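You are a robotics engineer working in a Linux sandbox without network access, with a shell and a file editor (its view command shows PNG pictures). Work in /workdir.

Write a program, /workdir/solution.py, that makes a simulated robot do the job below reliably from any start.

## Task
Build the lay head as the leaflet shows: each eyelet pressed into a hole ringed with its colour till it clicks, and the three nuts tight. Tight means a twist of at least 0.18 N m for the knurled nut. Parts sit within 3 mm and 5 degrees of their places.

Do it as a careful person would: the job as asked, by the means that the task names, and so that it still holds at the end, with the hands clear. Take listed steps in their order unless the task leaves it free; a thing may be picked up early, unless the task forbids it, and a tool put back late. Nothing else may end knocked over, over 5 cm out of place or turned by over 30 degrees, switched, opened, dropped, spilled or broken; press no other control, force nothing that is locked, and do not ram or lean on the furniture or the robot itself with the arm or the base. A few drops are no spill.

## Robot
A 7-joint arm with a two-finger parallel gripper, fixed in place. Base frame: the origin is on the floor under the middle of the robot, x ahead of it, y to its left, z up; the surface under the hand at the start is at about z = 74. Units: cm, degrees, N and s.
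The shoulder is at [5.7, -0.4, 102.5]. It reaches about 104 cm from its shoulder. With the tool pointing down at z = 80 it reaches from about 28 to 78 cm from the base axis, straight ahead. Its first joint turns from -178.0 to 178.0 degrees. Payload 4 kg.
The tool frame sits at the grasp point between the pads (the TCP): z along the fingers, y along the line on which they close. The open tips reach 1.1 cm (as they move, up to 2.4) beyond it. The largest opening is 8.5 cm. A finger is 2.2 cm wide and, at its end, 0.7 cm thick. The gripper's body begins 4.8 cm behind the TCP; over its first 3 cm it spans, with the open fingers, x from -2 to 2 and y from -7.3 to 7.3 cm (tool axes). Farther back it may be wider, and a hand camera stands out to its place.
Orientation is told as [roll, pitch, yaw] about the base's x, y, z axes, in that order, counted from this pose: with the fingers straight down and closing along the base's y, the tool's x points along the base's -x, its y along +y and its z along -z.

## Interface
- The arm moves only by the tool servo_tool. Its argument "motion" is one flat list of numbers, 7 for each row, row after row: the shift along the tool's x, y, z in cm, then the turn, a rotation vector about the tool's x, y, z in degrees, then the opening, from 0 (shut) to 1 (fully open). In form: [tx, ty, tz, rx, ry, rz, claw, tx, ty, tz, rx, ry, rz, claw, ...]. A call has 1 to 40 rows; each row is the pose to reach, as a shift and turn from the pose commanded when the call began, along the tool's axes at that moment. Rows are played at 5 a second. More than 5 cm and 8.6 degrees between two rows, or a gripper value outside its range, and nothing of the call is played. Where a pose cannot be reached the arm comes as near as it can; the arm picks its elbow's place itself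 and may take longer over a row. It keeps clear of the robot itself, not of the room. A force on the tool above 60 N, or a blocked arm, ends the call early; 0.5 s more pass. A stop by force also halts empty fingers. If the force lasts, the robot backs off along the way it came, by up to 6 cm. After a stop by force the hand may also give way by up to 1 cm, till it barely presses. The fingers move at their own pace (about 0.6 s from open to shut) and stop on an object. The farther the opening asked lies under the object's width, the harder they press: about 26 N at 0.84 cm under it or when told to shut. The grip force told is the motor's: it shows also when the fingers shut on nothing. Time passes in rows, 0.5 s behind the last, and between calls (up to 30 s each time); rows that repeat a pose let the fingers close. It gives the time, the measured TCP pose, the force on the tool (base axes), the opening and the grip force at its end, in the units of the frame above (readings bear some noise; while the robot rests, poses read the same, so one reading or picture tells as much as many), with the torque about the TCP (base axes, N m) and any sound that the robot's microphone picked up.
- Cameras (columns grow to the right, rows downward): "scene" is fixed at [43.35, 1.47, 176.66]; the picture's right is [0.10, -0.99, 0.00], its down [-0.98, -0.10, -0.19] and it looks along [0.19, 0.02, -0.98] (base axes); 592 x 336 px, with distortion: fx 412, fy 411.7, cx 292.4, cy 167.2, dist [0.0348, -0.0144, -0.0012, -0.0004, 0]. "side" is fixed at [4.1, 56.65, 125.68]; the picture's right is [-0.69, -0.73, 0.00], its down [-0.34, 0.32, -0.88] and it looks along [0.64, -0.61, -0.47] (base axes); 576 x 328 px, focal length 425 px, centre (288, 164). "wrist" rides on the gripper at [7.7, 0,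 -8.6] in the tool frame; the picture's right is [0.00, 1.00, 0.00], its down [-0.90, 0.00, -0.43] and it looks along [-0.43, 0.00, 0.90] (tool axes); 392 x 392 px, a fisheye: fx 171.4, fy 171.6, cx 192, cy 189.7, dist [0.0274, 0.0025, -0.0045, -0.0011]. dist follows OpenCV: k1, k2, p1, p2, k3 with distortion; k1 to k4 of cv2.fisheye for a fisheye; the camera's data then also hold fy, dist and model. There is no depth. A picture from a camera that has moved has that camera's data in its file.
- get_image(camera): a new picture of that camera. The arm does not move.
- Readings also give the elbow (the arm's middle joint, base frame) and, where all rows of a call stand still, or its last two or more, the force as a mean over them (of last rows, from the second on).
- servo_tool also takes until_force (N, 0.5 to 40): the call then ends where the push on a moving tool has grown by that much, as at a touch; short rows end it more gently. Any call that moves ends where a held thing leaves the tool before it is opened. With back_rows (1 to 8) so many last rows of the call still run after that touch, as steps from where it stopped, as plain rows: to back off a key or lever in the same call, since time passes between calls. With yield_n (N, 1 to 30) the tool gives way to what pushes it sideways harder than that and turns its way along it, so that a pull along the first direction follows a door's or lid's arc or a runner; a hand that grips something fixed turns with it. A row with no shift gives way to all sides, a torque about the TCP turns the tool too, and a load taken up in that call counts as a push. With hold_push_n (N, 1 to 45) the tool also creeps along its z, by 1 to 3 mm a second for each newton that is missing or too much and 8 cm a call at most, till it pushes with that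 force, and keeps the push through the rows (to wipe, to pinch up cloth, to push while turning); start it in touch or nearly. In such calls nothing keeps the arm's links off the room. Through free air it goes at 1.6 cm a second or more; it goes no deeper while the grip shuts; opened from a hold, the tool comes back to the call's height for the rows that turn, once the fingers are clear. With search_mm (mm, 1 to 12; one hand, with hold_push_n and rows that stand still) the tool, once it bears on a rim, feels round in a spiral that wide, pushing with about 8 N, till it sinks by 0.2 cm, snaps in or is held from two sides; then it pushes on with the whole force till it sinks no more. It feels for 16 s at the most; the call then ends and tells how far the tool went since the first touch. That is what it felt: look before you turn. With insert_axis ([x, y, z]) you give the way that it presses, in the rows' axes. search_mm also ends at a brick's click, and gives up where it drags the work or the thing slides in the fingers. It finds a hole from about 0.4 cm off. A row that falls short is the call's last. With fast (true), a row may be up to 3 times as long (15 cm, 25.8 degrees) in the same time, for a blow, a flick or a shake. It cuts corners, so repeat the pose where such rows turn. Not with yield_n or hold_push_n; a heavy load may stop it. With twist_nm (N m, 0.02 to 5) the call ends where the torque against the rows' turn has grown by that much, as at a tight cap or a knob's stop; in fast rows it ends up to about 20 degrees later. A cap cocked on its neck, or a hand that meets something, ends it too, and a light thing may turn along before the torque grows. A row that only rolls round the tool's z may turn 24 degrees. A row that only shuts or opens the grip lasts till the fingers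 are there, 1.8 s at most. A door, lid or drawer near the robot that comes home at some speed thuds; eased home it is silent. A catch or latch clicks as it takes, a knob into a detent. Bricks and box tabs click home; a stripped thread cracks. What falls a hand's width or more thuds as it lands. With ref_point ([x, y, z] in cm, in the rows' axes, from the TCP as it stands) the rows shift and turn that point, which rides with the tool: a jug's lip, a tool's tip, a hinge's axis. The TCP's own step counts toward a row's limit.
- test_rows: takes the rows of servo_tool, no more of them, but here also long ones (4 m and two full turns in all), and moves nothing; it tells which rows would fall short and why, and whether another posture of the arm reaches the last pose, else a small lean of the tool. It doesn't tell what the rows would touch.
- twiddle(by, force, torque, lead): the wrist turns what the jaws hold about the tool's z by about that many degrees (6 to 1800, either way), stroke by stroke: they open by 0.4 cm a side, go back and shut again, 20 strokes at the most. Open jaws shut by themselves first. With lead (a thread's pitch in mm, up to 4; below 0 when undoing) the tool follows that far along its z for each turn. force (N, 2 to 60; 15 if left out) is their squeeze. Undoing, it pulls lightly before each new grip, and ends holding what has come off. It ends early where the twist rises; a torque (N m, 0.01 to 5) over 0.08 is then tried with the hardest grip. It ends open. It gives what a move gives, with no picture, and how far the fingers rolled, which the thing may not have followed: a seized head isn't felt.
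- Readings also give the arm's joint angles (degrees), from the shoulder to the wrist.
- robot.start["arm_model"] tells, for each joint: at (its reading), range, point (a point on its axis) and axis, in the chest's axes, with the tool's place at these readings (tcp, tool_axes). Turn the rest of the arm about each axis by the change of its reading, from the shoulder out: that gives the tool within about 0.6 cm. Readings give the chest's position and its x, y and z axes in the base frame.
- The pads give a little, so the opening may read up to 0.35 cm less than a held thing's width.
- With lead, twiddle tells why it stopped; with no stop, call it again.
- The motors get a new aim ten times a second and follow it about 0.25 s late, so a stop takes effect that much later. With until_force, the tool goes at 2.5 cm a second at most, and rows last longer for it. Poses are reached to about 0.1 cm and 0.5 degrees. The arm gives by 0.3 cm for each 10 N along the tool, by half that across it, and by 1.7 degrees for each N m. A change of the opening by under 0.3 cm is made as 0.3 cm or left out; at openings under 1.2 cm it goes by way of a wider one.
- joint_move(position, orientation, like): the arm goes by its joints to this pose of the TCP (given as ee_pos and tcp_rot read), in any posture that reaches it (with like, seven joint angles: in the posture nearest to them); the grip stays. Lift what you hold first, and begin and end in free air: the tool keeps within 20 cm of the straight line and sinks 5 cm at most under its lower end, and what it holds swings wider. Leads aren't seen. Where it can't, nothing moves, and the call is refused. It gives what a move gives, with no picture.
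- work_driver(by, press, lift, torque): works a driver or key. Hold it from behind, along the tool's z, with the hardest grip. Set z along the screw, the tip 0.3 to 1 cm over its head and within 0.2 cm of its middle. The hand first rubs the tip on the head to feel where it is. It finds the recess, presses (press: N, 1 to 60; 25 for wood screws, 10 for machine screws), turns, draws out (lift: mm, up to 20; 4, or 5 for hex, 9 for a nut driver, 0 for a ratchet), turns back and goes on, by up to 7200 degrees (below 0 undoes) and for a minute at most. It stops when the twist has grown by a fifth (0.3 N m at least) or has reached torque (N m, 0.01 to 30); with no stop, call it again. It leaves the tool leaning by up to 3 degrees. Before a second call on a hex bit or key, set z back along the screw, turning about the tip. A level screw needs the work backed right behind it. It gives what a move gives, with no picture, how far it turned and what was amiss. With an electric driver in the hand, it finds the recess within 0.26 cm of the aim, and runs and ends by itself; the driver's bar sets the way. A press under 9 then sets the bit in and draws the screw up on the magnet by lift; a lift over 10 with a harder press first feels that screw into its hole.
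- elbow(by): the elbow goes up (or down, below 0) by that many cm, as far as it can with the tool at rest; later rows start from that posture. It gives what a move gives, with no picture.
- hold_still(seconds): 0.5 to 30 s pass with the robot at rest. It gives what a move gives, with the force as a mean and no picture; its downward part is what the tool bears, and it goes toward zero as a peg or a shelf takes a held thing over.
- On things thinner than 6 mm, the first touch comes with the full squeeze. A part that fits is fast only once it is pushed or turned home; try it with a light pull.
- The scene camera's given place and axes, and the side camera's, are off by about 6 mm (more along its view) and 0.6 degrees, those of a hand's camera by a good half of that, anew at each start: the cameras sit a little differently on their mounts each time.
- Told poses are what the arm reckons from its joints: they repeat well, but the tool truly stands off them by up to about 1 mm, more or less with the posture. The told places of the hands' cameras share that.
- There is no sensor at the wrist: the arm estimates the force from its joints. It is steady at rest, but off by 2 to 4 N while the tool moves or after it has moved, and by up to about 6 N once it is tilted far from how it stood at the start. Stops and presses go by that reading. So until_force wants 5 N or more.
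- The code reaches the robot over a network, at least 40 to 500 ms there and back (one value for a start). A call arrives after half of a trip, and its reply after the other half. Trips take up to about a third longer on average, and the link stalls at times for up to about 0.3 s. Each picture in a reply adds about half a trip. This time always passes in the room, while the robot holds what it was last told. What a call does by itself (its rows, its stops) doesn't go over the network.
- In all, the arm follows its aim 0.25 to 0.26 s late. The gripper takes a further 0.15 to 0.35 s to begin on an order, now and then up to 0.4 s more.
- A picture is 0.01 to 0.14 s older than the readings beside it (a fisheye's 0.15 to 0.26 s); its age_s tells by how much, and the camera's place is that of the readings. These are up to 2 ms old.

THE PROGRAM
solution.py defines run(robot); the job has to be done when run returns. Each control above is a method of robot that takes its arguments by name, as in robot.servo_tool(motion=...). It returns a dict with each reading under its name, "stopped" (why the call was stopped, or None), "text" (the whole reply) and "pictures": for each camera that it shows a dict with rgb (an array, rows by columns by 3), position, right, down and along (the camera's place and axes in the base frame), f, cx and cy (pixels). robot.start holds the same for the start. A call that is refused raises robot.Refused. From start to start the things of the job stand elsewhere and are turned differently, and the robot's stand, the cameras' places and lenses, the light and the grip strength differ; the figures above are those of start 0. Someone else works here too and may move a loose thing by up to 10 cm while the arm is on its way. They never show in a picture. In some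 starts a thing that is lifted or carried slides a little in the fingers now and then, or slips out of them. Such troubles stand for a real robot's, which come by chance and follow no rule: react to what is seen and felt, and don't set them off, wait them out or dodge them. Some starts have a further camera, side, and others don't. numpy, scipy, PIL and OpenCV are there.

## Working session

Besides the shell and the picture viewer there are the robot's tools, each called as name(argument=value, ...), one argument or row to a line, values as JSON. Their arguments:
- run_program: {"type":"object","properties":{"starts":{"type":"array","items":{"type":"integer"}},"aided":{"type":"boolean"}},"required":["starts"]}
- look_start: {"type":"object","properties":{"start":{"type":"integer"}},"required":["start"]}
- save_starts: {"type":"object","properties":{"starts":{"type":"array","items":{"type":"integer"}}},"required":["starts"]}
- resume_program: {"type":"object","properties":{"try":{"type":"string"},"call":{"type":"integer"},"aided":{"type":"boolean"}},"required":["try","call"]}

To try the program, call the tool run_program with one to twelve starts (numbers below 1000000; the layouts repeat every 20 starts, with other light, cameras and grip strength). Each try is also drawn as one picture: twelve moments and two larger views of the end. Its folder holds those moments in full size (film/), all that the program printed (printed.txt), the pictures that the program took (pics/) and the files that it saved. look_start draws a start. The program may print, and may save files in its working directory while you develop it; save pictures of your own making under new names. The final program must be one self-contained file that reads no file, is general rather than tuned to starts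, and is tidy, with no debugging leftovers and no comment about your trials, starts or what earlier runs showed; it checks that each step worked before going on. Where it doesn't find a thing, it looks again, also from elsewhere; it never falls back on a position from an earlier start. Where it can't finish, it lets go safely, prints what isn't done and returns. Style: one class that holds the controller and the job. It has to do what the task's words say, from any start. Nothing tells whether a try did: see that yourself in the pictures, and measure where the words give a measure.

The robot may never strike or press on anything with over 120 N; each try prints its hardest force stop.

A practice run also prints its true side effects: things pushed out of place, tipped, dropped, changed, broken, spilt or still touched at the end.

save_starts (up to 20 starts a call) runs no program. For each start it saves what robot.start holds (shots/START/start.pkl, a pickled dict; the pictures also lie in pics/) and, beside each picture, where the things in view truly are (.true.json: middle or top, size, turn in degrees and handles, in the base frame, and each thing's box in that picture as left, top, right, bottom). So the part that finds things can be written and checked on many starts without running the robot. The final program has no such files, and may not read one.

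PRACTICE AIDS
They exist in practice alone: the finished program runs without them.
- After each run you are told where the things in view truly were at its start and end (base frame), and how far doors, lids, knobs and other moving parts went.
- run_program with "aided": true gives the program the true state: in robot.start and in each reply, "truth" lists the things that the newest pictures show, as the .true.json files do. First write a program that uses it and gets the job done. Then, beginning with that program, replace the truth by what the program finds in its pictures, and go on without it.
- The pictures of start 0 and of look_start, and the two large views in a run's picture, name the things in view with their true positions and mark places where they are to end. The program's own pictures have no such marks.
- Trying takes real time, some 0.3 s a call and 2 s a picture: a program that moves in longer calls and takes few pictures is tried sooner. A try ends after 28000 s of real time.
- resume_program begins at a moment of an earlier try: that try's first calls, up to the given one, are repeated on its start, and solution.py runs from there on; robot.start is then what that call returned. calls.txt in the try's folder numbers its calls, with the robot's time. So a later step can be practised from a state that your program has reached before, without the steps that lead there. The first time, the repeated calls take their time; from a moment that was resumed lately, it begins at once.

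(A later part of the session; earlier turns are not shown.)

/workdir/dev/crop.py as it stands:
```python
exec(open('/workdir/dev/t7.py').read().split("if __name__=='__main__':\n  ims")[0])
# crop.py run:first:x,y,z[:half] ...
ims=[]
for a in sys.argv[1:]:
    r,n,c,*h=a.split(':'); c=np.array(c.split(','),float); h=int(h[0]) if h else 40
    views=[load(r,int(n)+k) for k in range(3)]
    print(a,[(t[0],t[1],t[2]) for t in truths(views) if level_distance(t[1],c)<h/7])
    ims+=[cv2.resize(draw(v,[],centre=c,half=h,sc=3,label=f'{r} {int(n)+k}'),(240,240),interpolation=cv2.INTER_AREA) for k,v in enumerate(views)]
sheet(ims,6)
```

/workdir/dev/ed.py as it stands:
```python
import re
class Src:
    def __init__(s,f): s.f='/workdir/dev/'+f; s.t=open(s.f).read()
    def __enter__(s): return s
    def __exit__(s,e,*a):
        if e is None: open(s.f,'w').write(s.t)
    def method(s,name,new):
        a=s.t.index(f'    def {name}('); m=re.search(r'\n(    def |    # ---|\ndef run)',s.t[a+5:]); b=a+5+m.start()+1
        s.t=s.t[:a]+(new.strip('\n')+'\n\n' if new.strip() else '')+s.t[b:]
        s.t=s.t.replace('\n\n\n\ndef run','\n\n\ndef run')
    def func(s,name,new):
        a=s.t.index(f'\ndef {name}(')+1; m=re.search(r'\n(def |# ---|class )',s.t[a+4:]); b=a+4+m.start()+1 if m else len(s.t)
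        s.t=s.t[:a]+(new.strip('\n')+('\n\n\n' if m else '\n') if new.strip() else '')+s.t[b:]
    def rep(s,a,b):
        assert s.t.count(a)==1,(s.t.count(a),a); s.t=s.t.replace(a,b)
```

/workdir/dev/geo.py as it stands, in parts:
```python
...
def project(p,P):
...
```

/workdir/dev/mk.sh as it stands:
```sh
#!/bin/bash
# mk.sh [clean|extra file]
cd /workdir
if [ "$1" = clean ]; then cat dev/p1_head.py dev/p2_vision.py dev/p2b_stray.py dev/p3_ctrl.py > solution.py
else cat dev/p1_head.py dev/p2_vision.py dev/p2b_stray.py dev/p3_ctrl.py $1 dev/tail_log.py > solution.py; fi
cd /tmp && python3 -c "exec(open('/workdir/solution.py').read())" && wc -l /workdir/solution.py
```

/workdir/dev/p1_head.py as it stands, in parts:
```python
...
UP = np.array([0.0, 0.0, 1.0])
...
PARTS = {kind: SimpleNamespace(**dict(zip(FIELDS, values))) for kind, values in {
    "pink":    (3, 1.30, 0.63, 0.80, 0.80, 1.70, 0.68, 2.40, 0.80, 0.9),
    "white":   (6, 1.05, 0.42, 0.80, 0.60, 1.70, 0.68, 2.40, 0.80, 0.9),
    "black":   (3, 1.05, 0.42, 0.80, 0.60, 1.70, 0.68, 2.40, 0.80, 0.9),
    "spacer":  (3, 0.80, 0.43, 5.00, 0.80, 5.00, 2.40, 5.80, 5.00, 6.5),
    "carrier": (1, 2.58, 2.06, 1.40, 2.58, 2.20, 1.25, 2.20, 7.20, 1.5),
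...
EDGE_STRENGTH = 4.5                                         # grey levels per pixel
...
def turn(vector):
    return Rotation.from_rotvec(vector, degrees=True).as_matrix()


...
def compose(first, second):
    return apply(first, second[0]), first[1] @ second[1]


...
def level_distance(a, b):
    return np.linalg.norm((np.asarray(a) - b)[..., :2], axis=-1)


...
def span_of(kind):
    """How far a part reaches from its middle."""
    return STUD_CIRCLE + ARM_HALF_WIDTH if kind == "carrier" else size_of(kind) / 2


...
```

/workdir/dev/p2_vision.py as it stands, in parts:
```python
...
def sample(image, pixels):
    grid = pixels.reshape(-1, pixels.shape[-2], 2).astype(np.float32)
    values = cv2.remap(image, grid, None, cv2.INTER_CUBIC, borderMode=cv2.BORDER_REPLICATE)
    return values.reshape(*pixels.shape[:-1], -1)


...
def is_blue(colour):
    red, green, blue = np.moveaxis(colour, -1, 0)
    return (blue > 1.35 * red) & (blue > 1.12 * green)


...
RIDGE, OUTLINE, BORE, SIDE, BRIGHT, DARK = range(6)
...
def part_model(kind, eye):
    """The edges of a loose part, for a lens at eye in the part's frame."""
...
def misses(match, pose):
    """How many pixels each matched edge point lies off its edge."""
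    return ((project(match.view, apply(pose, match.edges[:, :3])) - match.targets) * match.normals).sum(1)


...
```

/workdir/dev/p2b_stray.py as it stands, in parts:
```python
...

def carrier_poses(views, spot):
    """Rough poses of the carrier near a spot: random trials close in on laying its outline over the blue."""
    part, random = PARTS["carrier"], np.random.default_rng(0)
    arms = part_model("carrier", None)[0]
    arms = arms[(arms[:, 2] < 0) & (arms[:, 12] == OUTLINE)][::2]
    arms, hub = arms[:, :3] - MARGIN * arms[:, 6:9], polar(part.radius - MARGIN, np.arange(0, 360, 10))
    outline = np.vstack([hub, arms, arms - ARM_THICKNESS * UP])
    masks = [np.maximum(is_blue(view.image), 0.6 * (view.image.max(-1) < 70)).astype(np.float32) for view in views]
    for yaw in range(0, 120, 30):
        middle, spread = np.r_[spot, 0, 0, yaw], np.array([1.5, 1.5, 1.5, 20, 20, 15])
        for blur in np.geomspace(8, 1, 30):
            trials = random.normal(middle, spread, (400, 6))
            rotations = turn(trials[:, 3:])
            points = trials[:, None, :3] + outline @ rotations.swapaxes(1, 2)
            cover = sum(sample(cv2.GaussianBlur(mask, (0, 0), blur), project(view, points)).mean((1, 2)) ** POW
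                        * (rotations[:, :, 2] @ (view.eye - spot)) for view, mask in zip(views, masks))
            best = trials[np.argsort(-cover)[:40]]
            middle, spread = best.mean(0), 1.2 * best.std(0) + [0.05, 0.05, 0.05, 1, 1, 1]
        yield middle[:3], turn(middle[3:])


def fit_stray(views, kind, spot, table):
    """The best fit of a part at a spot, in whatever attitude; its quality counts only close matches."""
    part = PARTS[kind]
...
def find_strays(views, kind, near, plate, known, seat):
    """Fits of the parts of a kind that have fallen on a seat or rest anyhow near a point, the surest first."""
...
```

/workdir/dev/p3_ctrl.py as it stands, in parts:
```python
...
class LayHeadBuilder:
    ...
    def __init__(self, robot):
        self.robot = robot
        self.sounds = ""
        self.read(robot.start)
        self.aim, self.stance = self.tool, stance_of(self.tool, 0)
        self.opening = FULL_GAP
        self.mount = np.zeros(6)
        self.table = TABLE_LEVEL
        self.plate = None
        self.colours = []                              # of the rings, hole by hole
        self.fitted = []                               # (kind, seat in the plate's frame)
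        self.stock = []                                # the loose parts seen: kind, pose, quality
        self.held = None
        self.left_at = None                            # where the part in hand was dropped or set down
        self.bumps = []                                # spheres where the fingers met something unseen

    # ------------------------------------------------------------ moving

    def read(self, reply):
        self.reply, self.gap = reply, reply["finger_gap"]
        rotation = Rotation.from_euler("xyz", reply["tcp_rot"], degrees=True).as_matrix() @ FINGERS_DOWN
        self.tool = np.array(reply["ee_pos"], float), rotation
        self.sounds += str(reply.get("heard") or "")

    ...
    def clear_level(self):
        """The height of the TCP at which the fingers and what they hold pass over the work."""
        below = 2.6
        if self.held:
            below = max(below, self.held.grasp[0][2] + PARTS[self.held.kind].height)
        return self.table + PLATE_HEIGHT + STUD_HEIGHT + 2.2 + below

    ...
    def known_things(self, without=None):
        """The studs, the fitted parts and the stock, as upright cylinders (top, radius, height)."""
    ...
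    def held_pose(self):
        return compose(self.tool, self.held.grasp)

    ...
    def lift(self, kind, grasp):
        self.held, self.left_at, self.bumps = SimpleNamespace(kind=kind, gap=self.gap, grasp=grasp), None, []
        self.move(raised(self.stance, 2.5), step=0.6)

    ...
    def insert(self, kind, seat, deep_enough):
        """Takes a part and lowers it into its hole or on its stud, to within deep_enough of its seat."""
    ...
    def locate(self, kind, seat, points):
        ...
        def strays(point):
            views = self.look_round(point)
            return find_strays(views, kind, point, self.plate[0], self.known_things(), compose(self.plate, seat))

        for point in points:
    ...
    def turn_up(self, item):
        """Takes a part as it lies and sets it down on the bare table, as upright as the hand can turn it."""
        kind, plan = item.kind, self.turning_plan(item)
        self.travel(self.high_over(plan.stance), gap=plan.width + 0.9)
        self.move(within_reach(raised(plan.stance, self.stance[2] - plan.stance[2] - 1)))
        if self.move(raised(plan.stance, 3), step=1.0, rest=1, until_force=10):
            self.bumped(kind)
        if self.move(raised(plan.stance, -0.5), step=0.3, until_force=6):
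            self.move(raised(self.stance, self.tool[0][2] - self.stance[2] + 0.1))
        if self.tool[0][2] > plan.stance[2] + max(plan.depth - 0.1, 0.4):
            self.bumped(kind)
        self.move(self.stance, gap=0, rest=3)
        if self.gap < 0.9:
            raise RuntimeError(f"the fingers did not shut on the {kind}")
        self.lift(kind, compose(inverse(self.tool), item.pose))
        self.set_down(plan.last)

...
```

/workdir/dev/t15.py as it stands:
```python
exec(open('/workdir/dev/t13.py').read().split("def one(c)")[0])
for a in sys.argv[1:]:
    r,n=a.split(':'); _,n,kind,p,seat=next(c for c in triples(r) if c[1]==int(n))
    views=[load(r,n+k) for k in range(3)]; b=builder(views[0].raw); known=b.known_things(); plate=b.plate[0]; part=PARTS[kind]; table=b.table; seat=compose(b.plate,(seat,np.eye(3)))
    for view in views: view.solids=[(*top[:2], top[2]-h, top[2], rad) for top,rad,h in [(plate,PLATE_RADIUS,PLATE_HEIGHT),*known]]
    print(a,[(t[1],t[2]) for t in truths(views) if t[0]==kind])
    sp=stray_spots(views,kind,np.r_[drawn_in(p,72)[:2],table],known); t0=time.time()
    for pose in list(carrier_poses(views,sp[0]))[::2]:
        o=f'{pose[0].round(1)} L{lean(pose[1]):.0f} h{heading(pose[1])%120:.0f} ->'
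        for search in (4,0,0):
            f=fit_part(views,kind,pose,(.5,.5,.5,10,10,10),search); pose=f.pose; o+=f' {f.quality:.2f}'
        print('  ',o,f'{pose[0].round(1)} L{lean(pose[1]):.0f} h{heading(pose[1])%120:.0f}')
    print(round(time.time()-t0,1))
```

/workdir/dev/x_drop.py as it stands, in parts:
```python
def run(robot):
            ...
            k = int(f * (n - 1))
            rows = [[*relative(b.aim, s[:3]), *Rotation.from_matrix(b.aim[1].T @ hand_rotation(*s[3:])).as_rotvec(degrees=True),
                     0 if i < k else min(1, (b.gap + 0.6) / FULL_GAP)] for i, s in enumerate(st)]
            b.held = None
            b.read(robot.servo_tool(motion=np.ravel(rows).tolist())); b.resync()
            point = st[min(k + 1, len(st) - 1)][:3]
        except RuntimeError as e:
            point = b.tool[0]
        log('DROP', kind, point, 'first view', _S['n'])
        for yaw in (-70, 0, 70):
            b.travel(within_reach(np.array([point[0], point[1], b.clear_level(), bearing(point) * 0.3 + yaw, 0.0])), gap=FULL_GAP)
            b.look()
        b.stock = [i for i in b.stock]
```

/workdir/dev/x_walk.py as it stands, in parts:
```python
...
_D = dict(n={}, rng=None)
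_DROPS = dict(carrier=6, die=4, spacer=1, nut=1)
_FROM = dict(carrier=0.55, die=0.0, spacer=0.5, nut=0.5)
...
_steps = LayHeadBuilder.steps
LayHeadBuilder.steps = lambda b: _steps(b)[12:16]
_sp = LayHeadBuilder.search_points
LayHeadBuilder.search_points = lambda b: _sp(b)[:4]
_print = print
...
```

```bash
cd /workdir/dev; cat > /tmp/e8.py <<'EOF'
import sys; sys.path.insert(0,'/workdir/dev')
from ed import Src
with Src('p2b_stray.py') as s:
    s.func('carrier_poses','''
def carrier_poses(views, spot):
    """Rough poses of the carrier near a spot: random trials close in on laying it over the blue and its edges."""
    random, edges = np.random.default_rng(0), part_model("carrier", None)[0][::2]
    outline, inside = edges[:, :3], edges[:, :3] - 0.2 * edges[:, 6:9] * np.where(edges[:, 12:] == BORE, -1, 1)
    maps = [np.dstack([np.maximum(is_blue(view.image), 0.6 * (view.image.max(-1) < 70)),
                       np.minimum(np.linalg.norm(view.gradient, axis=(0, 3)) / (CAP * EDGE_STRENGTH), 1)])
            .astype(np.float32) for view in views]
    for yaw in range(0, 120, 20):
        middle, spread = np.r_[spot + UP, 0, 0, yaw], np.array([1.5, 1.5, 1.5, 15, 15, 15])
        for blur in np.geomspace(6, 0.7, 25):
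            trials = random.normal(middle, spread, (400, 6))
            trials[:, :3] = np.clip(trials[:, :3], spot - 4, spot + 4)
            rotations, merit = turn(trials[:, 3:]), 0
            for view, layers in zip(views, maps):
                layers = cv2.GaussianBlur(layers, (0, 0), blur)
                blue, edgy = (sample(layers, project(view, trials[:, None, :3] + points @ rotations.swapaxes(1, 2)))
                              for points in (inside, outline))
                merit += (blue[..., 0] * (BASE + edgy[..., 1])).mean(1) * (rotations[:, :, 2] @ (view.eye - spot))**PW
            best = trials[np.argsort(-merit)[:40]]
            middle, spread = best.mean(0), 1.2 * best.std(0) + [0.03, 0.03, 0.03, 0.5, 0.5, 0.5]
        yield middle[:3], turn(middle[3:])
''')
EOF
python3 /tmp/e8.py; for P in "CAP=2;BASE=0;PW=1" "CAP=2;BASE=0.3;PW=1"; do echo $P; sed -i "1i $P" t15.py; python3 t15.py 33_29:130 33_33:56 33_36:47 33_29:107 33_22:43 28_100:75 | cut -c1-100; sed -i 1d t15.py; done
```

```text
CAP=2;BASE=0;PW=1
33_29:130 [(array([66.3,  3. , 83.8]), 0)]
   [64.7  2.8 84.9] L1 h9 -> 0.89 0.89 0.89 [64.7  2.7 85. ] L0 h9
   [64.7  2.7 84.9] L1 h9 -> 0.89 0.89 0.89 [64.7  2.7 85. ] L0 h9
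   [64.7  2.8 84.9] L1 h9 -> 0.91 0.90 0.91 [64.7  2.7 85. ] L0 h9
7.0
33_33:56 [(array([67.6,  2.1, 79.1]), 35)]
   [67.8  0.6 80.2] L31 h74 -> 0.73 0.89 0.90 [68.   0.8 80.6] L35 h73
   [67.8  0.6 80.3] L33 h82 -> 0.90 0.90 0.90 [68.   0.8 80.6] L35 h82
   [67.8  0.6 80.3] L32 h82 -> 0.90 0.90 0.90 [68.   0.8 80.6] L35 h82
7.2
33_36:47 [(array([62.2,  4.5, 82.7]), 10)]
   [62.6  3.  83.8] L9 h102 -> 0.90 0.90 0.90 [62.7  3.  84. ] L9 h102
   [62.6  2.9 83.2] L1 h75 -> 0.60 0.65 0.66 [62.7  3.  84. ] L10 h75
   [62.6  3.  83.8] L9 h103 -> 0.88 0.88 0.88 [62.7  3.  84. ] L9 h103
8.2
33_29:107 [(array([68.8, -5.2, 77.3]), 0)]
   [67.2 -5.4 78.2] L2 h8 -> 0.97 0.97 0.97 [67.2 -5.4 78.4] L0 h8
   [67.2 -5.4 78.3] L2 h8 -> 0.97 0.97 0.97 [67.2 -5.4 78.4] L0 h8
   [67.2 -5.4 78.3] L2 h8 -> 0.97 0.97 0.97 [67.2 -5.4 78.4] L0 h8
7.4
33_22:43 [(array([74.4, -7.9, 75.8]), 12)]
   [72.9 -8.3 77. ] L10 h9 -> 0.99 0.99 0.99 [72.9 -8.3 77.1] L12 h10
   [72.9 -8.3 77. ] L10 h9 -> 0.99 0.99 0.99 [72.9 -8.3 77.1] L12 h10
   [72.9 -8.3 77. ] L10 h9 -> 0.99 0.99 0.99 [72.9 -8.3 77.1] L12 h9
7.7
28_100:75 []
   [70.3 -7.2 76.9] L5 h14 -> 0.56 0.56 0.56 [70.3 -7.2 77.6] L9 h14
   [70.4 -7.2 77. ] L6 h14 -> 0.55 0.56 0.57 [70.3 -7.1 77.6] L9 h14
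   [70.5 -7.5 75.8] L5 h82 -> 0.43 0.45 0.45 [70.5 -7.6 76.9] L6 h89
7.5
CAP=2;BASE=0.3;PW=1
33_29:130 [(array([66.3,  3. , 83.8]), 0)]
   [64.7  2.7 84.9] L1 h9 -> 0.89 0.89 0.89 [64.7  2.7 85. ] L0 h9
   [64.7  2.7 84.9] L1 h9 -> 0.89 0.89 0.89 [64.7  2.7 85. ] L0 h9
   [64.7  2.7 84.9] L1 h9 -> 0.91 0.90 0.91 [64.7  2.7 85. ] L0 h9
6.4
33_33:56 [(array([67.6,  2.1, 79.1]), 35)]
   [67.7  0.4 80. ] L28 h76 -> 0.73 0.86 0.90 [68.   0.8 80.6] L35 h73
   [67.7  0.4 80. ] L28 h82 -> 0.71 0.74 0.90 [68.   0.8 80.6] L35 h82
   [67.5  0.4 79.8] L23 h81 -> 0.59 0.60 0.71 [67.9  0.7 80.5] L32 h81
7.5
33_36:47 [(array([62.2,  4.5, 82.7]), 10)]
   [62.6  3.  83.8] L8 h102 -> 0.90 0.90 0.90 [62.7  3.  84. ] L9 h102
   [62.6  2.9 83. ] L5 h80 -> 0.42 0.49 0.50 [62.6  3.  83.4] L12 h82
   [62.6  3.  83.8] L9 h103 -> 0.88 0.88 0.88 [62.7  3.  84. ] L9 h103
6.3
33_29:107 [(array([68.8, -5.2, 77.3]), 0)]
   [67.2 -5.4 78.2] L2 h8 -> 0.97 0.97 0.97 [67.2 -5.4 78.4] L0 h8
   [67.2 -5.4 78.2] L2 h8 -> 0.97 0.97 0.97 [67.2 -5.4 78.4] L0 h8
   [67.2 -5.4 78.3] L2 h8 -> 0.97 0.97 0.97 [67.2 -5.4 78.4] L0 h8
7.4
33_22:43 [(array([74.4, -7.9, 75.8]), 12)]
   [72.9 -8.3 77. ] L9 h9 -> 0.99 0.99 0.99 [72.9 -8.3 77.1] L12 h10
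   [72.9 -8.3 76.9] L9 h9 -> 0.99 0.99 0.99 [72.9 -8.3 77.1] L12 h10
   [72.9 -8.3 76.9] L9 h9 -> 0.99 0.99 0.99 [72.9 -8.3 77.1] L12 h9
7.3
28_100:75 []
   [70.2 -7.2 76.7] L3 h14 -> 0.55 0.59 0.60 [70.2 -7.5 77.4] L9 h13
   [70.3 -7.2 76.7] L4 h14 -> 0.56 0.59 0.61 [70.2 -7.5 77.4] L9 h13
   [70.4 -7.6 75.4] L2 h72 -> 0.34 0.33 0.35 [70.1 -7.2 74.6] L8 h75
7.2
```

```bash
cd /workdir/dev; cat > /tmp/e9.py <<'EOF'
import sys; sys.path.insert(0,'/workdir/dev')
from ed import Src
with Src('p2b_stray.py') as s:
    s.func('carrier_poses','''
def carrier_poses(views, spot):
    """Rough poses of the carrier near a spot: random trials close in on laying its edges round the blue."""
    random, edges = np.random.default_rng(0), part_model("carrier", None)[0][::2]
    outline, inside = edges[:, :3], edges[:, :3] - np.where(edges[:, 12:] == BORE, -0.2, 0.2) * edges[:, 6:9]
    blue = [np.maximum(is_blue(view.image), 0.6 * (view.image.max(-1) < 70)) for view in views]
    edgy = [np.minimum(np.linalg.norm(view.gradient, axis=(0, 3)) / (2 * EDGE_STRENGTH), 1) for view in views]

    def merits(trials, blur):
        rotations = turn(trials[:, 3:])
        for view, *maps in zip(views, blue, edgy):
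            shares = [sample(cv2.GaussianBlur(image, (0, 0), blur),
                             project(view, trials[:, None, :3] + points @ rotations.swapaxes(1, 2)))
                      for image, points in zip(maps, (inside, outline))]
            yield np.prod(shares, 0).mean((1, 2)) * (rotations[:, :, 2] @ (view.eye - spot))

    for yaw in range(0, 120, 20):
        middle, spread = np.r_[spot + UP, 0, 0, yaw], np.array([1.5, 1.5, 1.5, 15, 15, 15])
        for blur in np.geomspace(6, 0.7, 25):
            trials = random.normal(middle, spread, (400, 6))
            trials[:, :3] = np.clip(trials[:, :3], spot - 4, spot + 4)
            best = trials[np.argsort(-sum(merits(trials, blur)))[:40]]
            middle, spread = best.mean(0), 1.2 * best.std(0) + [0.03, 0.03, 0.03, 0.5, 0.5, 0.5]
        yield middle[:3], turn(middle[3:])
''')
with Src('p3_ctrl.py') as s:
    s.rep('''            below = max(below, self.held.grasp[0][2] + PARTS[self.held.kind].height)
''','''            kind, slant = self.held.kind, np.hypot(*self.held_pose()[1][:2, 2])
            below = max(below, self.held.grasp[0][2] + PARTS[kind].height + slant * span_of(kind))
''')
    s.rep('''        self.bumps = []                                # spheres where the fingers met something unseen
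''','''        self.bumps = []                                # spheres where the fingers met something unseen
        self.misses = []                               # places where the fingers shut on nothing
''')
    s.rep('''        if self.gap < 0.9:
            raise''','''        if self.gap < 0.9:
            self.misses.append(item.pose[0])
            raise''')
    s.rep('''            return find_strays(views, kind, point, self.plate[0], self.known_things(), compose(self.plate, seat))
''','''            fits = find_strays(views, kind, point, self.plate[0], self.known_things(), compose(self.plate, seat))
            return [fit for fit in fits if sum(level_distance(miss, fit.pose[0]) < 2 for miss in self.misses) < 2]
''')
    s.rep('''        self.held, self.left_at, self.bumps = SimpleNamespace(kind=kind, gap=self.gap, grasp=grasp), None, []
''','''        self.held = SimpleNamespace(kind=kind, gap=self.gap, grasp=grasp)
        self.left_at, self.bumps, self.misses = None, [], []
''')
EOF
python3 /tmp/e9.py; ./mk.sh clean; time OMP_NUM_THREADS=1 timeout 560 python3 t13.py 33_29:125-130,33_33:51-56,33_36:42-47,33_22:43-51,32_31:61,28_100:75,28_107,28_117 carrier | cut -c1-110
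```

```text
1564 /workdir/solution.py
ok   33_29:125:carrier 67.2,0.6,77.3 q 0.82 lean 0/0 d [-1.6 -0.3  0. ] off 4 23s
ok   33_29:130:carrier 66.3,3.0,83.8 q 0.68 lean 1/0 d [-1.6 -0.3  0.1] off 2 88s
ok   33_33:51:carrier 72.1,-5.8,77.3 q 0.79 lean 0/0 d [-1.6  0.   0. ] off 6 24s
ok   33_33:56:carrier 67.6,2.1,79.1 q 0.70 lean 35/35 d [-0.2 -1.5  0.6] off 1 65s
ok   33_36:42:carrier 67.7,-4.5,77.3 q 0.83 lean 0/0 d [-1.6  0.   0. ] off 5 30s
ok   33_36:47:carrier 62.2,4.5,82.7 q 0.75 lean 9/10 d [ 0.3 -1.6  0.2] off 1 31s
ok   33_22:43:carrier 74.4,-7.9,75.8 q 0.88 lean 12/12 d [-1.6 -0.3  0.2] off 6 33s
ok   33_22:46:carrier 42.2,5.3,75.1 q 0.91 lean 0/0 d [-0.7 -1.4  0. ] off 2 35s
ok   33_22:51:carrier 61.0,6.2,77.3 q 0.83 lean 0/0 d [-1.5 -0.6  0. ] off 2 30s
ok   32_31:61:carrier 67.5,3.7,82.3 q 0.75 lean 0/0 d [-1.5  0.2 -0.1] off 3 31s
?    28_100:75:carrier 70.3,-7.5,76.5 q 0.80 lean 19 29s
?    28_107:75:carrier 78.3,-21.2,75.2 q 0.92 lean 0 30s
?    28_117:75:carrier 78.2,-22.0,75.0 q 0.92 lean 0 22s
real	4m0.417s
user	7m37.265s
sys	0m4.054s
```

```bash
cd /workdir/dev; python3 - <<'EOF'
t=open('x_walk.py').read()
t=t.replace("_DROPS = dict(carrier=6, die=4, spacer=1, nut=1)","_DROPS = dict(carrier=3, die=4, spacer=0, nut=1)").replace("nut=0.5","nut=0.6")
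t=t.replace("_sp(b)[:4]","_sp(b)[:10]").replace("_steps(b)[12:16]","_steps(b)[:]")
open('x_walk.py','w').write(t)
EOF
./mk.sh dev/x_walk.py
```

```text
1667 /workdir/solution.py
```

run_program(
  starts=[53,56,48,51],
  aided=true,
)

```text
start 53: the program ran to its end; ended at 2992 s after 1181 calls; force stops 0; side effects: none; picture: runs/034_start53/film.png
truly, at the start (base frame, cm): lay plate middle [65.4, 2.9, 78.4], turned -100.0 degrees; die carrier middle [81.1, -19.9, 75.1], turned -76.0 degrees; closing die middle [71.2, -35.9, 75.4], turned -78.0 degrees; long spacer middle [62.0, -13.5, 77.3], turned -90.0 degrees; long spacer middle [62.0, -20.0, 77.3], turned -90.0 degrees; long spacer middle [62.0, -26.5, 77.3], turned -90.0 degrees; pink eyelet middle [58.5, 34.8, 75.6], turned -90.0 degrees; pink eyelet middle [64.1, 40.2, 75.6], turned -90.0 degrees; pink eyelet middle [58.5, 24.0, 75.6], turned -90.0 degrees; black eyelet middle [64.1, 29.4, 75.6], turned -90.0 degrees; white eyelet middle [69.7, 34.8, 75.6], turned -89.0 degrees; white eyelet middle [58.5, 40.2, 75.6], turned -90.0 degrees; black eyelet middle [69.7, 24.0, 75.6], turned -90.0 degrees; white eyelet middle [58.5, 29.4, 75.6], turned -90.0 degrees; white eyelet middle [64.1, 34.8, 75.6], turned -90.0 degrees; black eyelet middle [69.7, 40.2, 75.6], turned -90.0 degrees
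truly, at the end (base frame, cm): lay plate middle [65.5, 2.9, 78.4], turned -101.0 degrees; die carrier middle [65.0, 4.4, 82.3], turned 19.0 degrees; closing die middle [71.2, -35.9, 75.4], turned -78.0 degrees; long spacer middle [71.7, 1.7, 78.7], turned -68.0 degrees; long spacer middle [63.4, 8.9, 78.7], turned -56.0 degrees; long spacer middle [61.3, -2.1, 78.7], turned -66.0 degrees; pink eyelet middle [62.1, 3.5, 76.2], turned -95.0 degrees; pink eyelet middle [66.6, -0.4, 76.2], turned -125.0 degrees; pink eyelet middle [67.7, 5.4, 76.2], turned -110.0 degrees; black eyelet middle [71.3, 9.7, 76.2], turned -86.0 degrees; white eyelet middle [73.2, -1.7, 76.2], turned 172.0 degrees; white eyelet middle [59.7, 9.8, 76.2], turned -115.0 degrees; black eyelet middle [56.6, 4.5, 76.2], turned -105.0 degrees; white eyelet middle [74.3, 4.3, 76.2], turned -106.0 degrees; white eyelet middle [57.6, -1.6, 76.2], turned -120.0 degrees; black eyelet middle [68.5, -5.6, 76.2], turned -129.0 degrees
Trying again: the nut is not where it was seen
Trying again: the fingers met something beside the nut
Trying again: the fingers met something beside the nut
Trying again: the fingers met something beside the nut
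Stopping: no nut is to be seen
Not fitted: 1 x nut, 1 x die

start 56: the program ran to its end; ended at 2874 s after 1045 calls; force stops 0; side effects: none; picture: runs/034_start56/film.png
truly, at the start (base frame, cm): lay plate middle [62.0, 3.7, 78.4], turned -97.0 degrees; die carrier middle [77.1, -23.2, 75.1], turned -81.0 degrees; closing die middle [72.1, -36.6, 75.4], turned -58.0 degrees; long spacer middle [62.0, -13.5, 77.3], turned -90.0 degrees; long spacer middle [62.0, -20.0, 77.3], turned -90.0 degrees; long spacer middle [62.0, -26.5, 77.3], turned -90.0 degrees; pink eyelet middle [58.5, 34.8, 75.6], turned -90.0 degrees; pink eyelet middle [64.1, 40.2, 75.6], turned -90.0 degrees; pink eyelet middle [58.5, 24.0, 75.6], turned -90.0 degrees; black eyelet middle [64.1, 29.4, 75.6], turned -90.0 degrees; white eyelet middle [69.7, 34.8, 75.6], turned -90.0 degrees; white eyelet middle [58.5, 40.2, 75.6], turned -90.0 degrees; black eyelet middle [69.7, 24.0, 75.6], turned -90.0 degrees; white eyelet middle [58.5, 29.4, 75.6], turned -90.0 degrees; white eyelet middle [64.1, 34.8, 75.6], turned -90.0 degrees; black eyelet middle [69.7, 40.2, 75.6], turned -90.0 degrees
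truly, at the end (base frame, cm): lay plate middle [62.0, 3.7, 78.4], turned -97.0 degrees; die carrier middle [63.6, 3.5, 82.3], turned -97.0 degrees; closing die middle [62.2, 3.5, 84.2], turned 84.0 degrees; long spacer middle [68.4, 2.8, 78.7], turned -68.0 degrees; long spacer middle [59.5, 9.6, 78.7], turned -59.0 degrees; long spacer middle [58.2, -1.5, 78.7], turned -61.0 degrees; pink eyelet middle [58.7, 4.1, 76.2], turned -95.0 degrees; pink eyelet middle [63.3, 0.5, 76.2], turned -125.0 degrees; pink eyelet middle [64.1, 6.4, 76.2], turned -110.0 degrees; black eyelet middle [67.5, 10.8, 76.2], turned -85.0 degrees; white eyelet middle [70.0, -0.4, 76.2], turned -177.0 degrees; white eyelet middle [55.9, 10.3, 76.2], turned -115.0 degrees; black eyelet middle [53.1, 4.8, 76.2], turned -105.0 degrees; white eyelet middle [70.8, 5.7, 76.2], turned -100.0 degrees; white eyelet middle [54.5, -1.2, 76.2], turned -120.0 degrees; black eyelet middle [65.5, -4.6, 76.2], turned -127.0 degrees
Stopping: no die is to be seen
Not fitted: 1 x die

start 48: the program ran to its end; ended at 3736 s after 1351 calls; force stops 0; side effects: none; picture: runs/034_start48/film.png
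truly, at the start (base frame, cm): lay plate middle [64.6, 4.5, 78.4], turned -113.0 degrees; die carrier middle [75.2, -19.3, 75.1], turned -101.0 degrees; closing die middle [72.0, -33.7, 75.4], turned -61.0 degrees; long spacer middle [62.0, -13.5, 77.3], turned -90.0 degrees; long spacer middle [62.0, -20.0, 77.3], turned -90.0 degrees; long spacer middle [62.0, -26.5, 77.3], turned -90.0 degrees; pink eyelet middle [58.5, 34.8, 75.6], turned -90.0 degrees; pink eyelet middle [64.1, 40.2, 75.6], turned -90.0 degrees; pink eyelet middle [58.5, 24.0, 75.6], turned -90.0 degrees; black eyelet middle [64.1, 29.4, 75.6], turned -90.0 degrees; white eyelet middle [69.7, 34.8, 75.6], turned -90.0 degrees; white eyelet middle [58.5, 40.2, 75.6], turned -90.0 degrees; black eyelet middle [69.7, 24.0, 75.6], turned -90.0 degrees; white eyelet middle [58.5, 29.4, 75.6], turned -90.0 degrees; white eyelet middle [64.1, 34.8, 75.6], turned -90.0 degrees; black eyelet middle [69.7, 40.2, 75.6], turned -90.0 degrees
truly, at the end (base frame, cm): lay plate middle [64.6, 4.5, 78.4], turned -113.0 degrees; die carrier middle [66.1, 3.9, 82.3], turned -113.0 degrees; closing die middle [72.0, -33.7, 75.4], turned -61.0 degrees; long spacer middle [70.5, 2.0, 78.7], turned -65.0 degrees; long spacer middle [63.8, 10.9, 78.7], turned -60.0 degrees; long spacer middle [59.5, 0.6, 78.7], turned -67.0 degrees; pink eyelet middle [61.5, 5.8, 76.2], turned -109.0 degrees; pink eyelet middle [65.0, 1.1, 76.2], turned -124.0 degrees; pink eyelet middle [67.3, 6.5, 76.2], turned -115.0 degrees; black eyelet middle [71.8, 9.9, 76.2], turned -100.0 degrees; white eyelet middle [71.2, -1.7, 76.2], turned 175.0 degrees; white eyelet middle [60.5, 12.5, 76.2], turned -120.0 degrees; black eyelet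 middle [56.3, 8.0, 76.2], turned -110.0 degrees; white eyelet middle [73.6, 4.0, 76.2], turned -114.0 degrees; white eyelet middle [56.0, 1.8, 76.2], turned -120.0 degrees; black eyelet middle [65.7, -4.5, 76.2], turned -126.0 degrees
Trying again: the fingers met something beside the nut
Trying again: the fingers met something beside the nut
Trying again: the fingers met something beside the nut
Trying again: the fingers met something beside the nut
Trying again: the fingers met something beside the nut
Trying again: the fingers met something beside the nut
Trying again: the fingers met something beside the nut
Stopping: no nut is to be seen
Not fitted: 1 x nut, 1 x die

start 51: the program ran to its end; ended at 1729 s after 768 calls; force stops 0; side effects: none; picture: runs/034_start51/film.png
truly, at the start (base frame, cm): lay plate middle [65.3, 5.5, 78.4], turned -97.0 degrees; die carrier middle [74.3, -18.7, 75.1], turned -93.0 degrees; closing die middle [79.4, -34.7, 75.4], turned -126.0 degrees; long spacer middle [62.0, -13.5, 77.3], turned -90.0 degrees; long spacer middle [62.0, -20.0, 77.3], turned -90.0 degrees; long spacer middle [62.0, -26.5, 77.3], turned -90.0 degrees; pink eyelet middle [58.5, 34.8, 75.6], turned -90.0 degrees; pink eyelet middle [64.1, 40.2, 75.6], turned -90.0 degrees; pink eyelet middle [58.5, 24.0, 75.6], turned -90.0 degrees; black eyelet middle [64.1, 29.4, 75.6], turned -90.0 degrees; white eyelet middle [69.7, 34.8, 75.6], turned -90.0 degrees; white eyelet middle [58.5, 40.2, 75.6], turned -90.0 degrees; black eyelet middle [69.7, 24.0, 75.6], turned -90.0 degrees; white eyelet middle [58.5, 29.4, 75.6], turned -90.0 degrees; white eyelet middle [64.1, 34.8, 75.6], turned -90.0 degrees; black eyelet middle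 [69.7, 40.2, 75.6], turned -90.0 degrees
truly, at the end (base frame, cm): lay plate middle [65.3, 5.5, 78.4], turned -97.0 degrees; die carrier middle [62.7, 4.8, 79.1], turned 136.0 degrees; closing die middle [79.4, -34.7, 75.4], turned -126.0 degrees; long spacer middle [71.7, 4.7, 78.7], turned -64.0 degrees; long spacer middle [62.9, 11.5, 78.7], turned -58.0 degrees; long spacer middle [61.4, 0.5, 78.7], turned -27.0 degrees; pink eyelet middle [61.9, 6.0, 76.2], turned -90.0 degrees; pink eyelet middle [66.6, 2.4, 76.2], turned -124.0 degrees; pink eyelet middle [67.4, 8.2, 76.2], turned -105.0 degrees; black eyelet middle [70.7, 12.7, 76.2], turned -84.0 degrees; white eyelet middle [73.3, 1.4, 76.2], turned -176.0 degrees; white eyelet middle [59.2, 12.1, 76.2], turned -110.0 degrees; black eyelet middle [56.4, 6.6, 76.2], turned -99.0 degrees; white eyelet middle [74.1, 7.5, 76.2], turned -100.0 degrees; white eyelet middle [57.7, 0.6, 76.2], turned -120.0 degrees; black eyelet middle [68.8, -2.8, 76.2], turned -126.0 degrees
Stopping: no carrier is to be seen
Not fitted: 1 x carrier, 3 x nut, 1 x die
```

```bash
cd /workdir; dev/mk.sh clean; for s in 53 56 48 51; do echo == $s; python3 dev/sum.py 34_$s | grep -v -E "^ +plan|LookupError" | cut -c1-110 | sed -E 's/ first view/ v/; s/\| no truth//; s/the fingers met something beside/bump/; s/ +/ /g'; done
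```

```text
1564 /workdir/solution.py
== 53
L984 DROP carrier [69.26 -4.18 88.13] v 75
 v75-80 found [ 73.1 -10.2 76.2] lean 15 | truth d [-1.5 0.3 0.2] tilt 16
 v81-83 found [43.5 1.9 75.1] lean 0 | truth d [-0.7 -1.5 0. ] tilt 0
L1077 DROP carrier [65.42 2.84 87.8 ] v 86
 v86-88 found [62.2 2.7 78.2] lean 0 | truth d [ 0.4 -1.5 0.1] tilt 0
L1126 DROP carrier [65.46 2.89 87.93] v 91
 v91-93 found [62.1 2.7 78.1] lean 0 | truth d [ 0.5 -1.5 0. ] tilt 0
L1219 DROP nut [67. -2.85 88.27] v 100
 L1267 v107 ('the nut is not where it was seen')
 v108-110 found [ 59.4 -21.8 75.9] lean 0 
L1388 DROP nut [61.46 -2.76 88.36] v 117
 v117-122 found [70.4 -0.8 77.1] lean 178 
 L1427 v122 ('bump the nut')
 v123-128 found [ 49.4 -20. 75. ] lean 179 
 v129-131 found [42.7 4. 75.4] lean 60 
 v132-134 found [43.7 1.7 75.1] lean 0 
 v166-171 found [70.4 -0.9 77.2] lean 177 
 L1741 v171 ('bump the nut')
 v193-198 found [70.5 -0.9 77.1] lean 178 
 L1869 v198 ('bump the nut')
27
== 56
L943 DROP carrier [65.58 -3.77 88.06] v 75
 v75-80 found [69.3 -9.4 76.5] lean 18 | truth d [-1.5 -0.3 0.3] tilt 19
 v81-83 found [40.2 2.3 75.1] lean 0 | truth d [-0.6 -1.5 0. ] tilt 0
L1035 DROP carrier [62.05 3.63 87.87] v 86
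 v86-88 found [59.3 3.5 78.1] lean 6 | truth d [ 0.7 -1.4 -0.1] tilt 7
 v89-91 found [40.1 2.1 75.1] lean 0 | truth d [-1.5 0.5 0. ] tilt 0
L1120 DROP carrier [53.87 3.13 87.79] v 94
 v94-99 found [46.9 2.2 76.2] lean 16 | truth d [-1.5 0.3 -0.4] tilt 15
 v100-102 found [40.1 2.2 75.1] lean 0 | truth d [-1.6 -0. 0. ] tilt 0
L1259 DROP nut [65.3 -2.03 88.18] v 109
 v109-114 found [62. -7.2 77.3] lean 0 
L1373 DROP nut [59.53 9.6 88.31] v 121
 v121-123 found [59.3 8. 83.1] lean 0 
L1476 DROP nut [57.95 -4.08 88.25] v 130
 v130-132 found [57.5 -8.2 75.1] lean 0 
L1581 DROP die [ 71.01 -33.68 88.93] v 139
 v139-141 found [ 72. -32. 75.4] lean 0 | truth d [-0.1 0. 0. ] tilt 180
L1626 DROP die [ 72.05 -31.9 88.83] v 144
 v144-146 found [ 72.2 -31.8 75.4] lean 0 | truth d [-0. 0. 0.] tilt 180
L1675 DROP die [ 72.12 -31.55 88.71] v 149
 v149-151 found [ 73.3 -30.3 75.4] lean 0 | truth d [ 0. -0. 0.] tilt 180
L1720 DROP die [61.86 3.59 88.84] v 154
26
== 48
L958 DROP carrier [64.6 4.49 87.92] v 75
 v75-77 found [64.6 4.5 82.3] lean 0 | truth d [-1.4 0.7 0. ] tilt 0
L1003 DROP carrier [64.6 4.5 88.02] v 80
 v80-82 found [64.6 4.5 82.3] lean 0 | truth d [-1.5 0.6 0. ] tilt 0
L1052 DROP carrier [64.59 4.51 88.01] v 85
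 v85-87 found [64.6 4.5 82.3] lean 0 | truth d [-1.5 0.7 0. ] tilt 0
L1152 DROP nut [66.32 -5.63 88.34] v 95
 v95-97 found [65. -8.1 75.1] lean 0 
L1256 DROP nut [63.88 10.9 88.27] v 104
 v130-150 found [ 55.3 -15. 75.9] lean 0 
 v170-175 found [68.3 -4.8 75.5] lean 78 
 L1642 v175 ('bump the nut')
 v194-199 found [68.5 -4.8 75.3] lean 78 
 L1760 v199 ('bump the nut')
 v200-202 found [68.3 -4.8 75.6] lean 80 
 L1796 v202 ('bump the nut')
 v224-229 found [68.2 -5. 75.4] lean 75 
 L1925 v229 ('bump the nut')
 v230-232 found [68.4 -4.8 75.4] lean 78 
 L1961 v232 ('bump the nut')
 v233-238 found [56.6 10.7 75.3] lean 77 
 L2005 v238 ('bump the nut')
 v257-262 found [68.7 -4.7 75.5] lean 80 
 L2127 v262 ('bump the nut')
32
== 51
L973 DROP carrier [66.88 0.1 87.94] v 75
 v93-98 found [67.5 -9.1 76.3] lean 16 | truth d [-1.6 -0.4 0.3] tilt 16
 v99-101 found [43.3 3.5 75.1] lean 0 | truth d [0.7 1.4 0. ] tilt 0
L1141 DROP carrier [65.25 5.42 87.76] v 104
 v104-106 found [62.5 5.4 78.1] lean 0 | truth d [ 1.1 1.1 -0. ] tilt 0
L1190 DROP carrier [65.24 5.4 87.98] v 109
8
```

```bash
cd /workdir; python3 dev/crop.py 34_53:120:70.4,-0.8,77:45 34_48:104:63.9,8,78:110 34_56:154:62,3.5,84:60 34_51:109:64,5,79:90 34_51:75:67.5,-9,76:80 34_53:100:67,-4,76:110 | cut -c1-200; sed -n 1418,1428p runs/034_start53/short.log | cut -c1-230
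```

```text
34_53:120:70.4,-0.8,77:45 [('spacer', array([71.7,  1.7, 78.7]), 0), ('pink', array([66.6, -0.3, 76.2]), 0), ('white', array([73.2, -1.7, 76.2]), 0), ('white', array([74.3,  4.3, 76.2]), 0), ('black',
34_48:104:63.9,8,78:110 [('carrier', array([66.1,  3.9, 82.3]), 0), ('spacer', array([70.5,  2. , 78.7]), 0), ('spacer', array([63.8, 10.9, 78.7]), 0), ('spacer', array([59.6,  0.6, 78.7]), 0), ('pink
34_56:154:62,3.5,84:60 [('carrier', array([63.6,  3.5, 82.3]), 0), ('die', array([62.2,  3.5, 84.2]), 159), ('spacer', array([68.4,  2.8, 78.7]), 0), ('spacer', array([59.5,  9.6, 78.7]), 0), ('spacer
34_51:109:64,5,79:90 [('carrier', array([62.7,  4.8, 79.1]), 34), ('spacer', array([71.7,  4.7, 78.7]), 0), ('spacer', array([62.9, 11.5, 78.7]), 0), ('spacer', array([61.4,  0.5, 78.7]), 0), ('pink',
34_51:75:67.5,-9,76:80 [('carrier', array([69.1, -8.7, 76. ]), 16), ('spacer', array([61.5,  0.4, 78.7]), 0), ('black', array([68.8, -2.8, 76.2]), 0)]
34_53:100:67,-4,76:110 [('carrier', array([65. ,  4.4, 82.3]), 0), ('spacer', array([71.7,  1.7, 78.7]), 0), ('spacer', array([63.3,  8.9, 78.7]), 0), ('spacer', array([61.3, -2.1, 78.7]), 0), ('pink'
       #720 PIC v122
      < look_round [view,view,view]
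     < locate {kind=nut,pose=P([70.4  -0.84 76.07],[-179.9   -0.     3.7]),sightings=1}
     > turn_up {kind=nut,pose=P([70.4  -0.84 76.07],[-179.9   -0.     3.7]),sightings=1} 
      < turning_plan {stance=[ 69.98  -0.58  78.56 149.25 -16.  ],width=2.82,depth=0.43,last=54.00,left=107.92}
      #721 servo 1663.2 [69.96 -0.61 87.52] [0.1, 16.2, 149.2] e [-0.02 -0.03  0.  ] F [-1.4, 2.1, -1.1] Mz -0.07 g 3.73 0.1 q [ -25   62  -67   74 -108  -74  106]   
      #722 servo 1664.0 [70.02 -0.6  86.59] [0.1, 16.2, 149.2] e [ 0.04 -0.02  0.07] F [-0.2, 0.3, 1.0] Mz -0.02 g 3.73 0.1 q [ -25   62  -67   74 -108  -73  105]   
      #723 servo 1665.3 [70.04 -0.51 86.57] [-0.1, 16.3, 149.3] e [0.06 0.07 5.01] F [-0.6, 0.8, 1.4] Mz -0.03 g 3.73 0.0 q [ -25   62  -67   75 -108  -73  105] {'until_force': 10} stopped in row 2: TOUCH 
      > bumped nut 
      ! bumped RuntimeError('the fingers met something beside the nut')
     ! turn_up RuntimeError('the fingers met something beside the nut')
```

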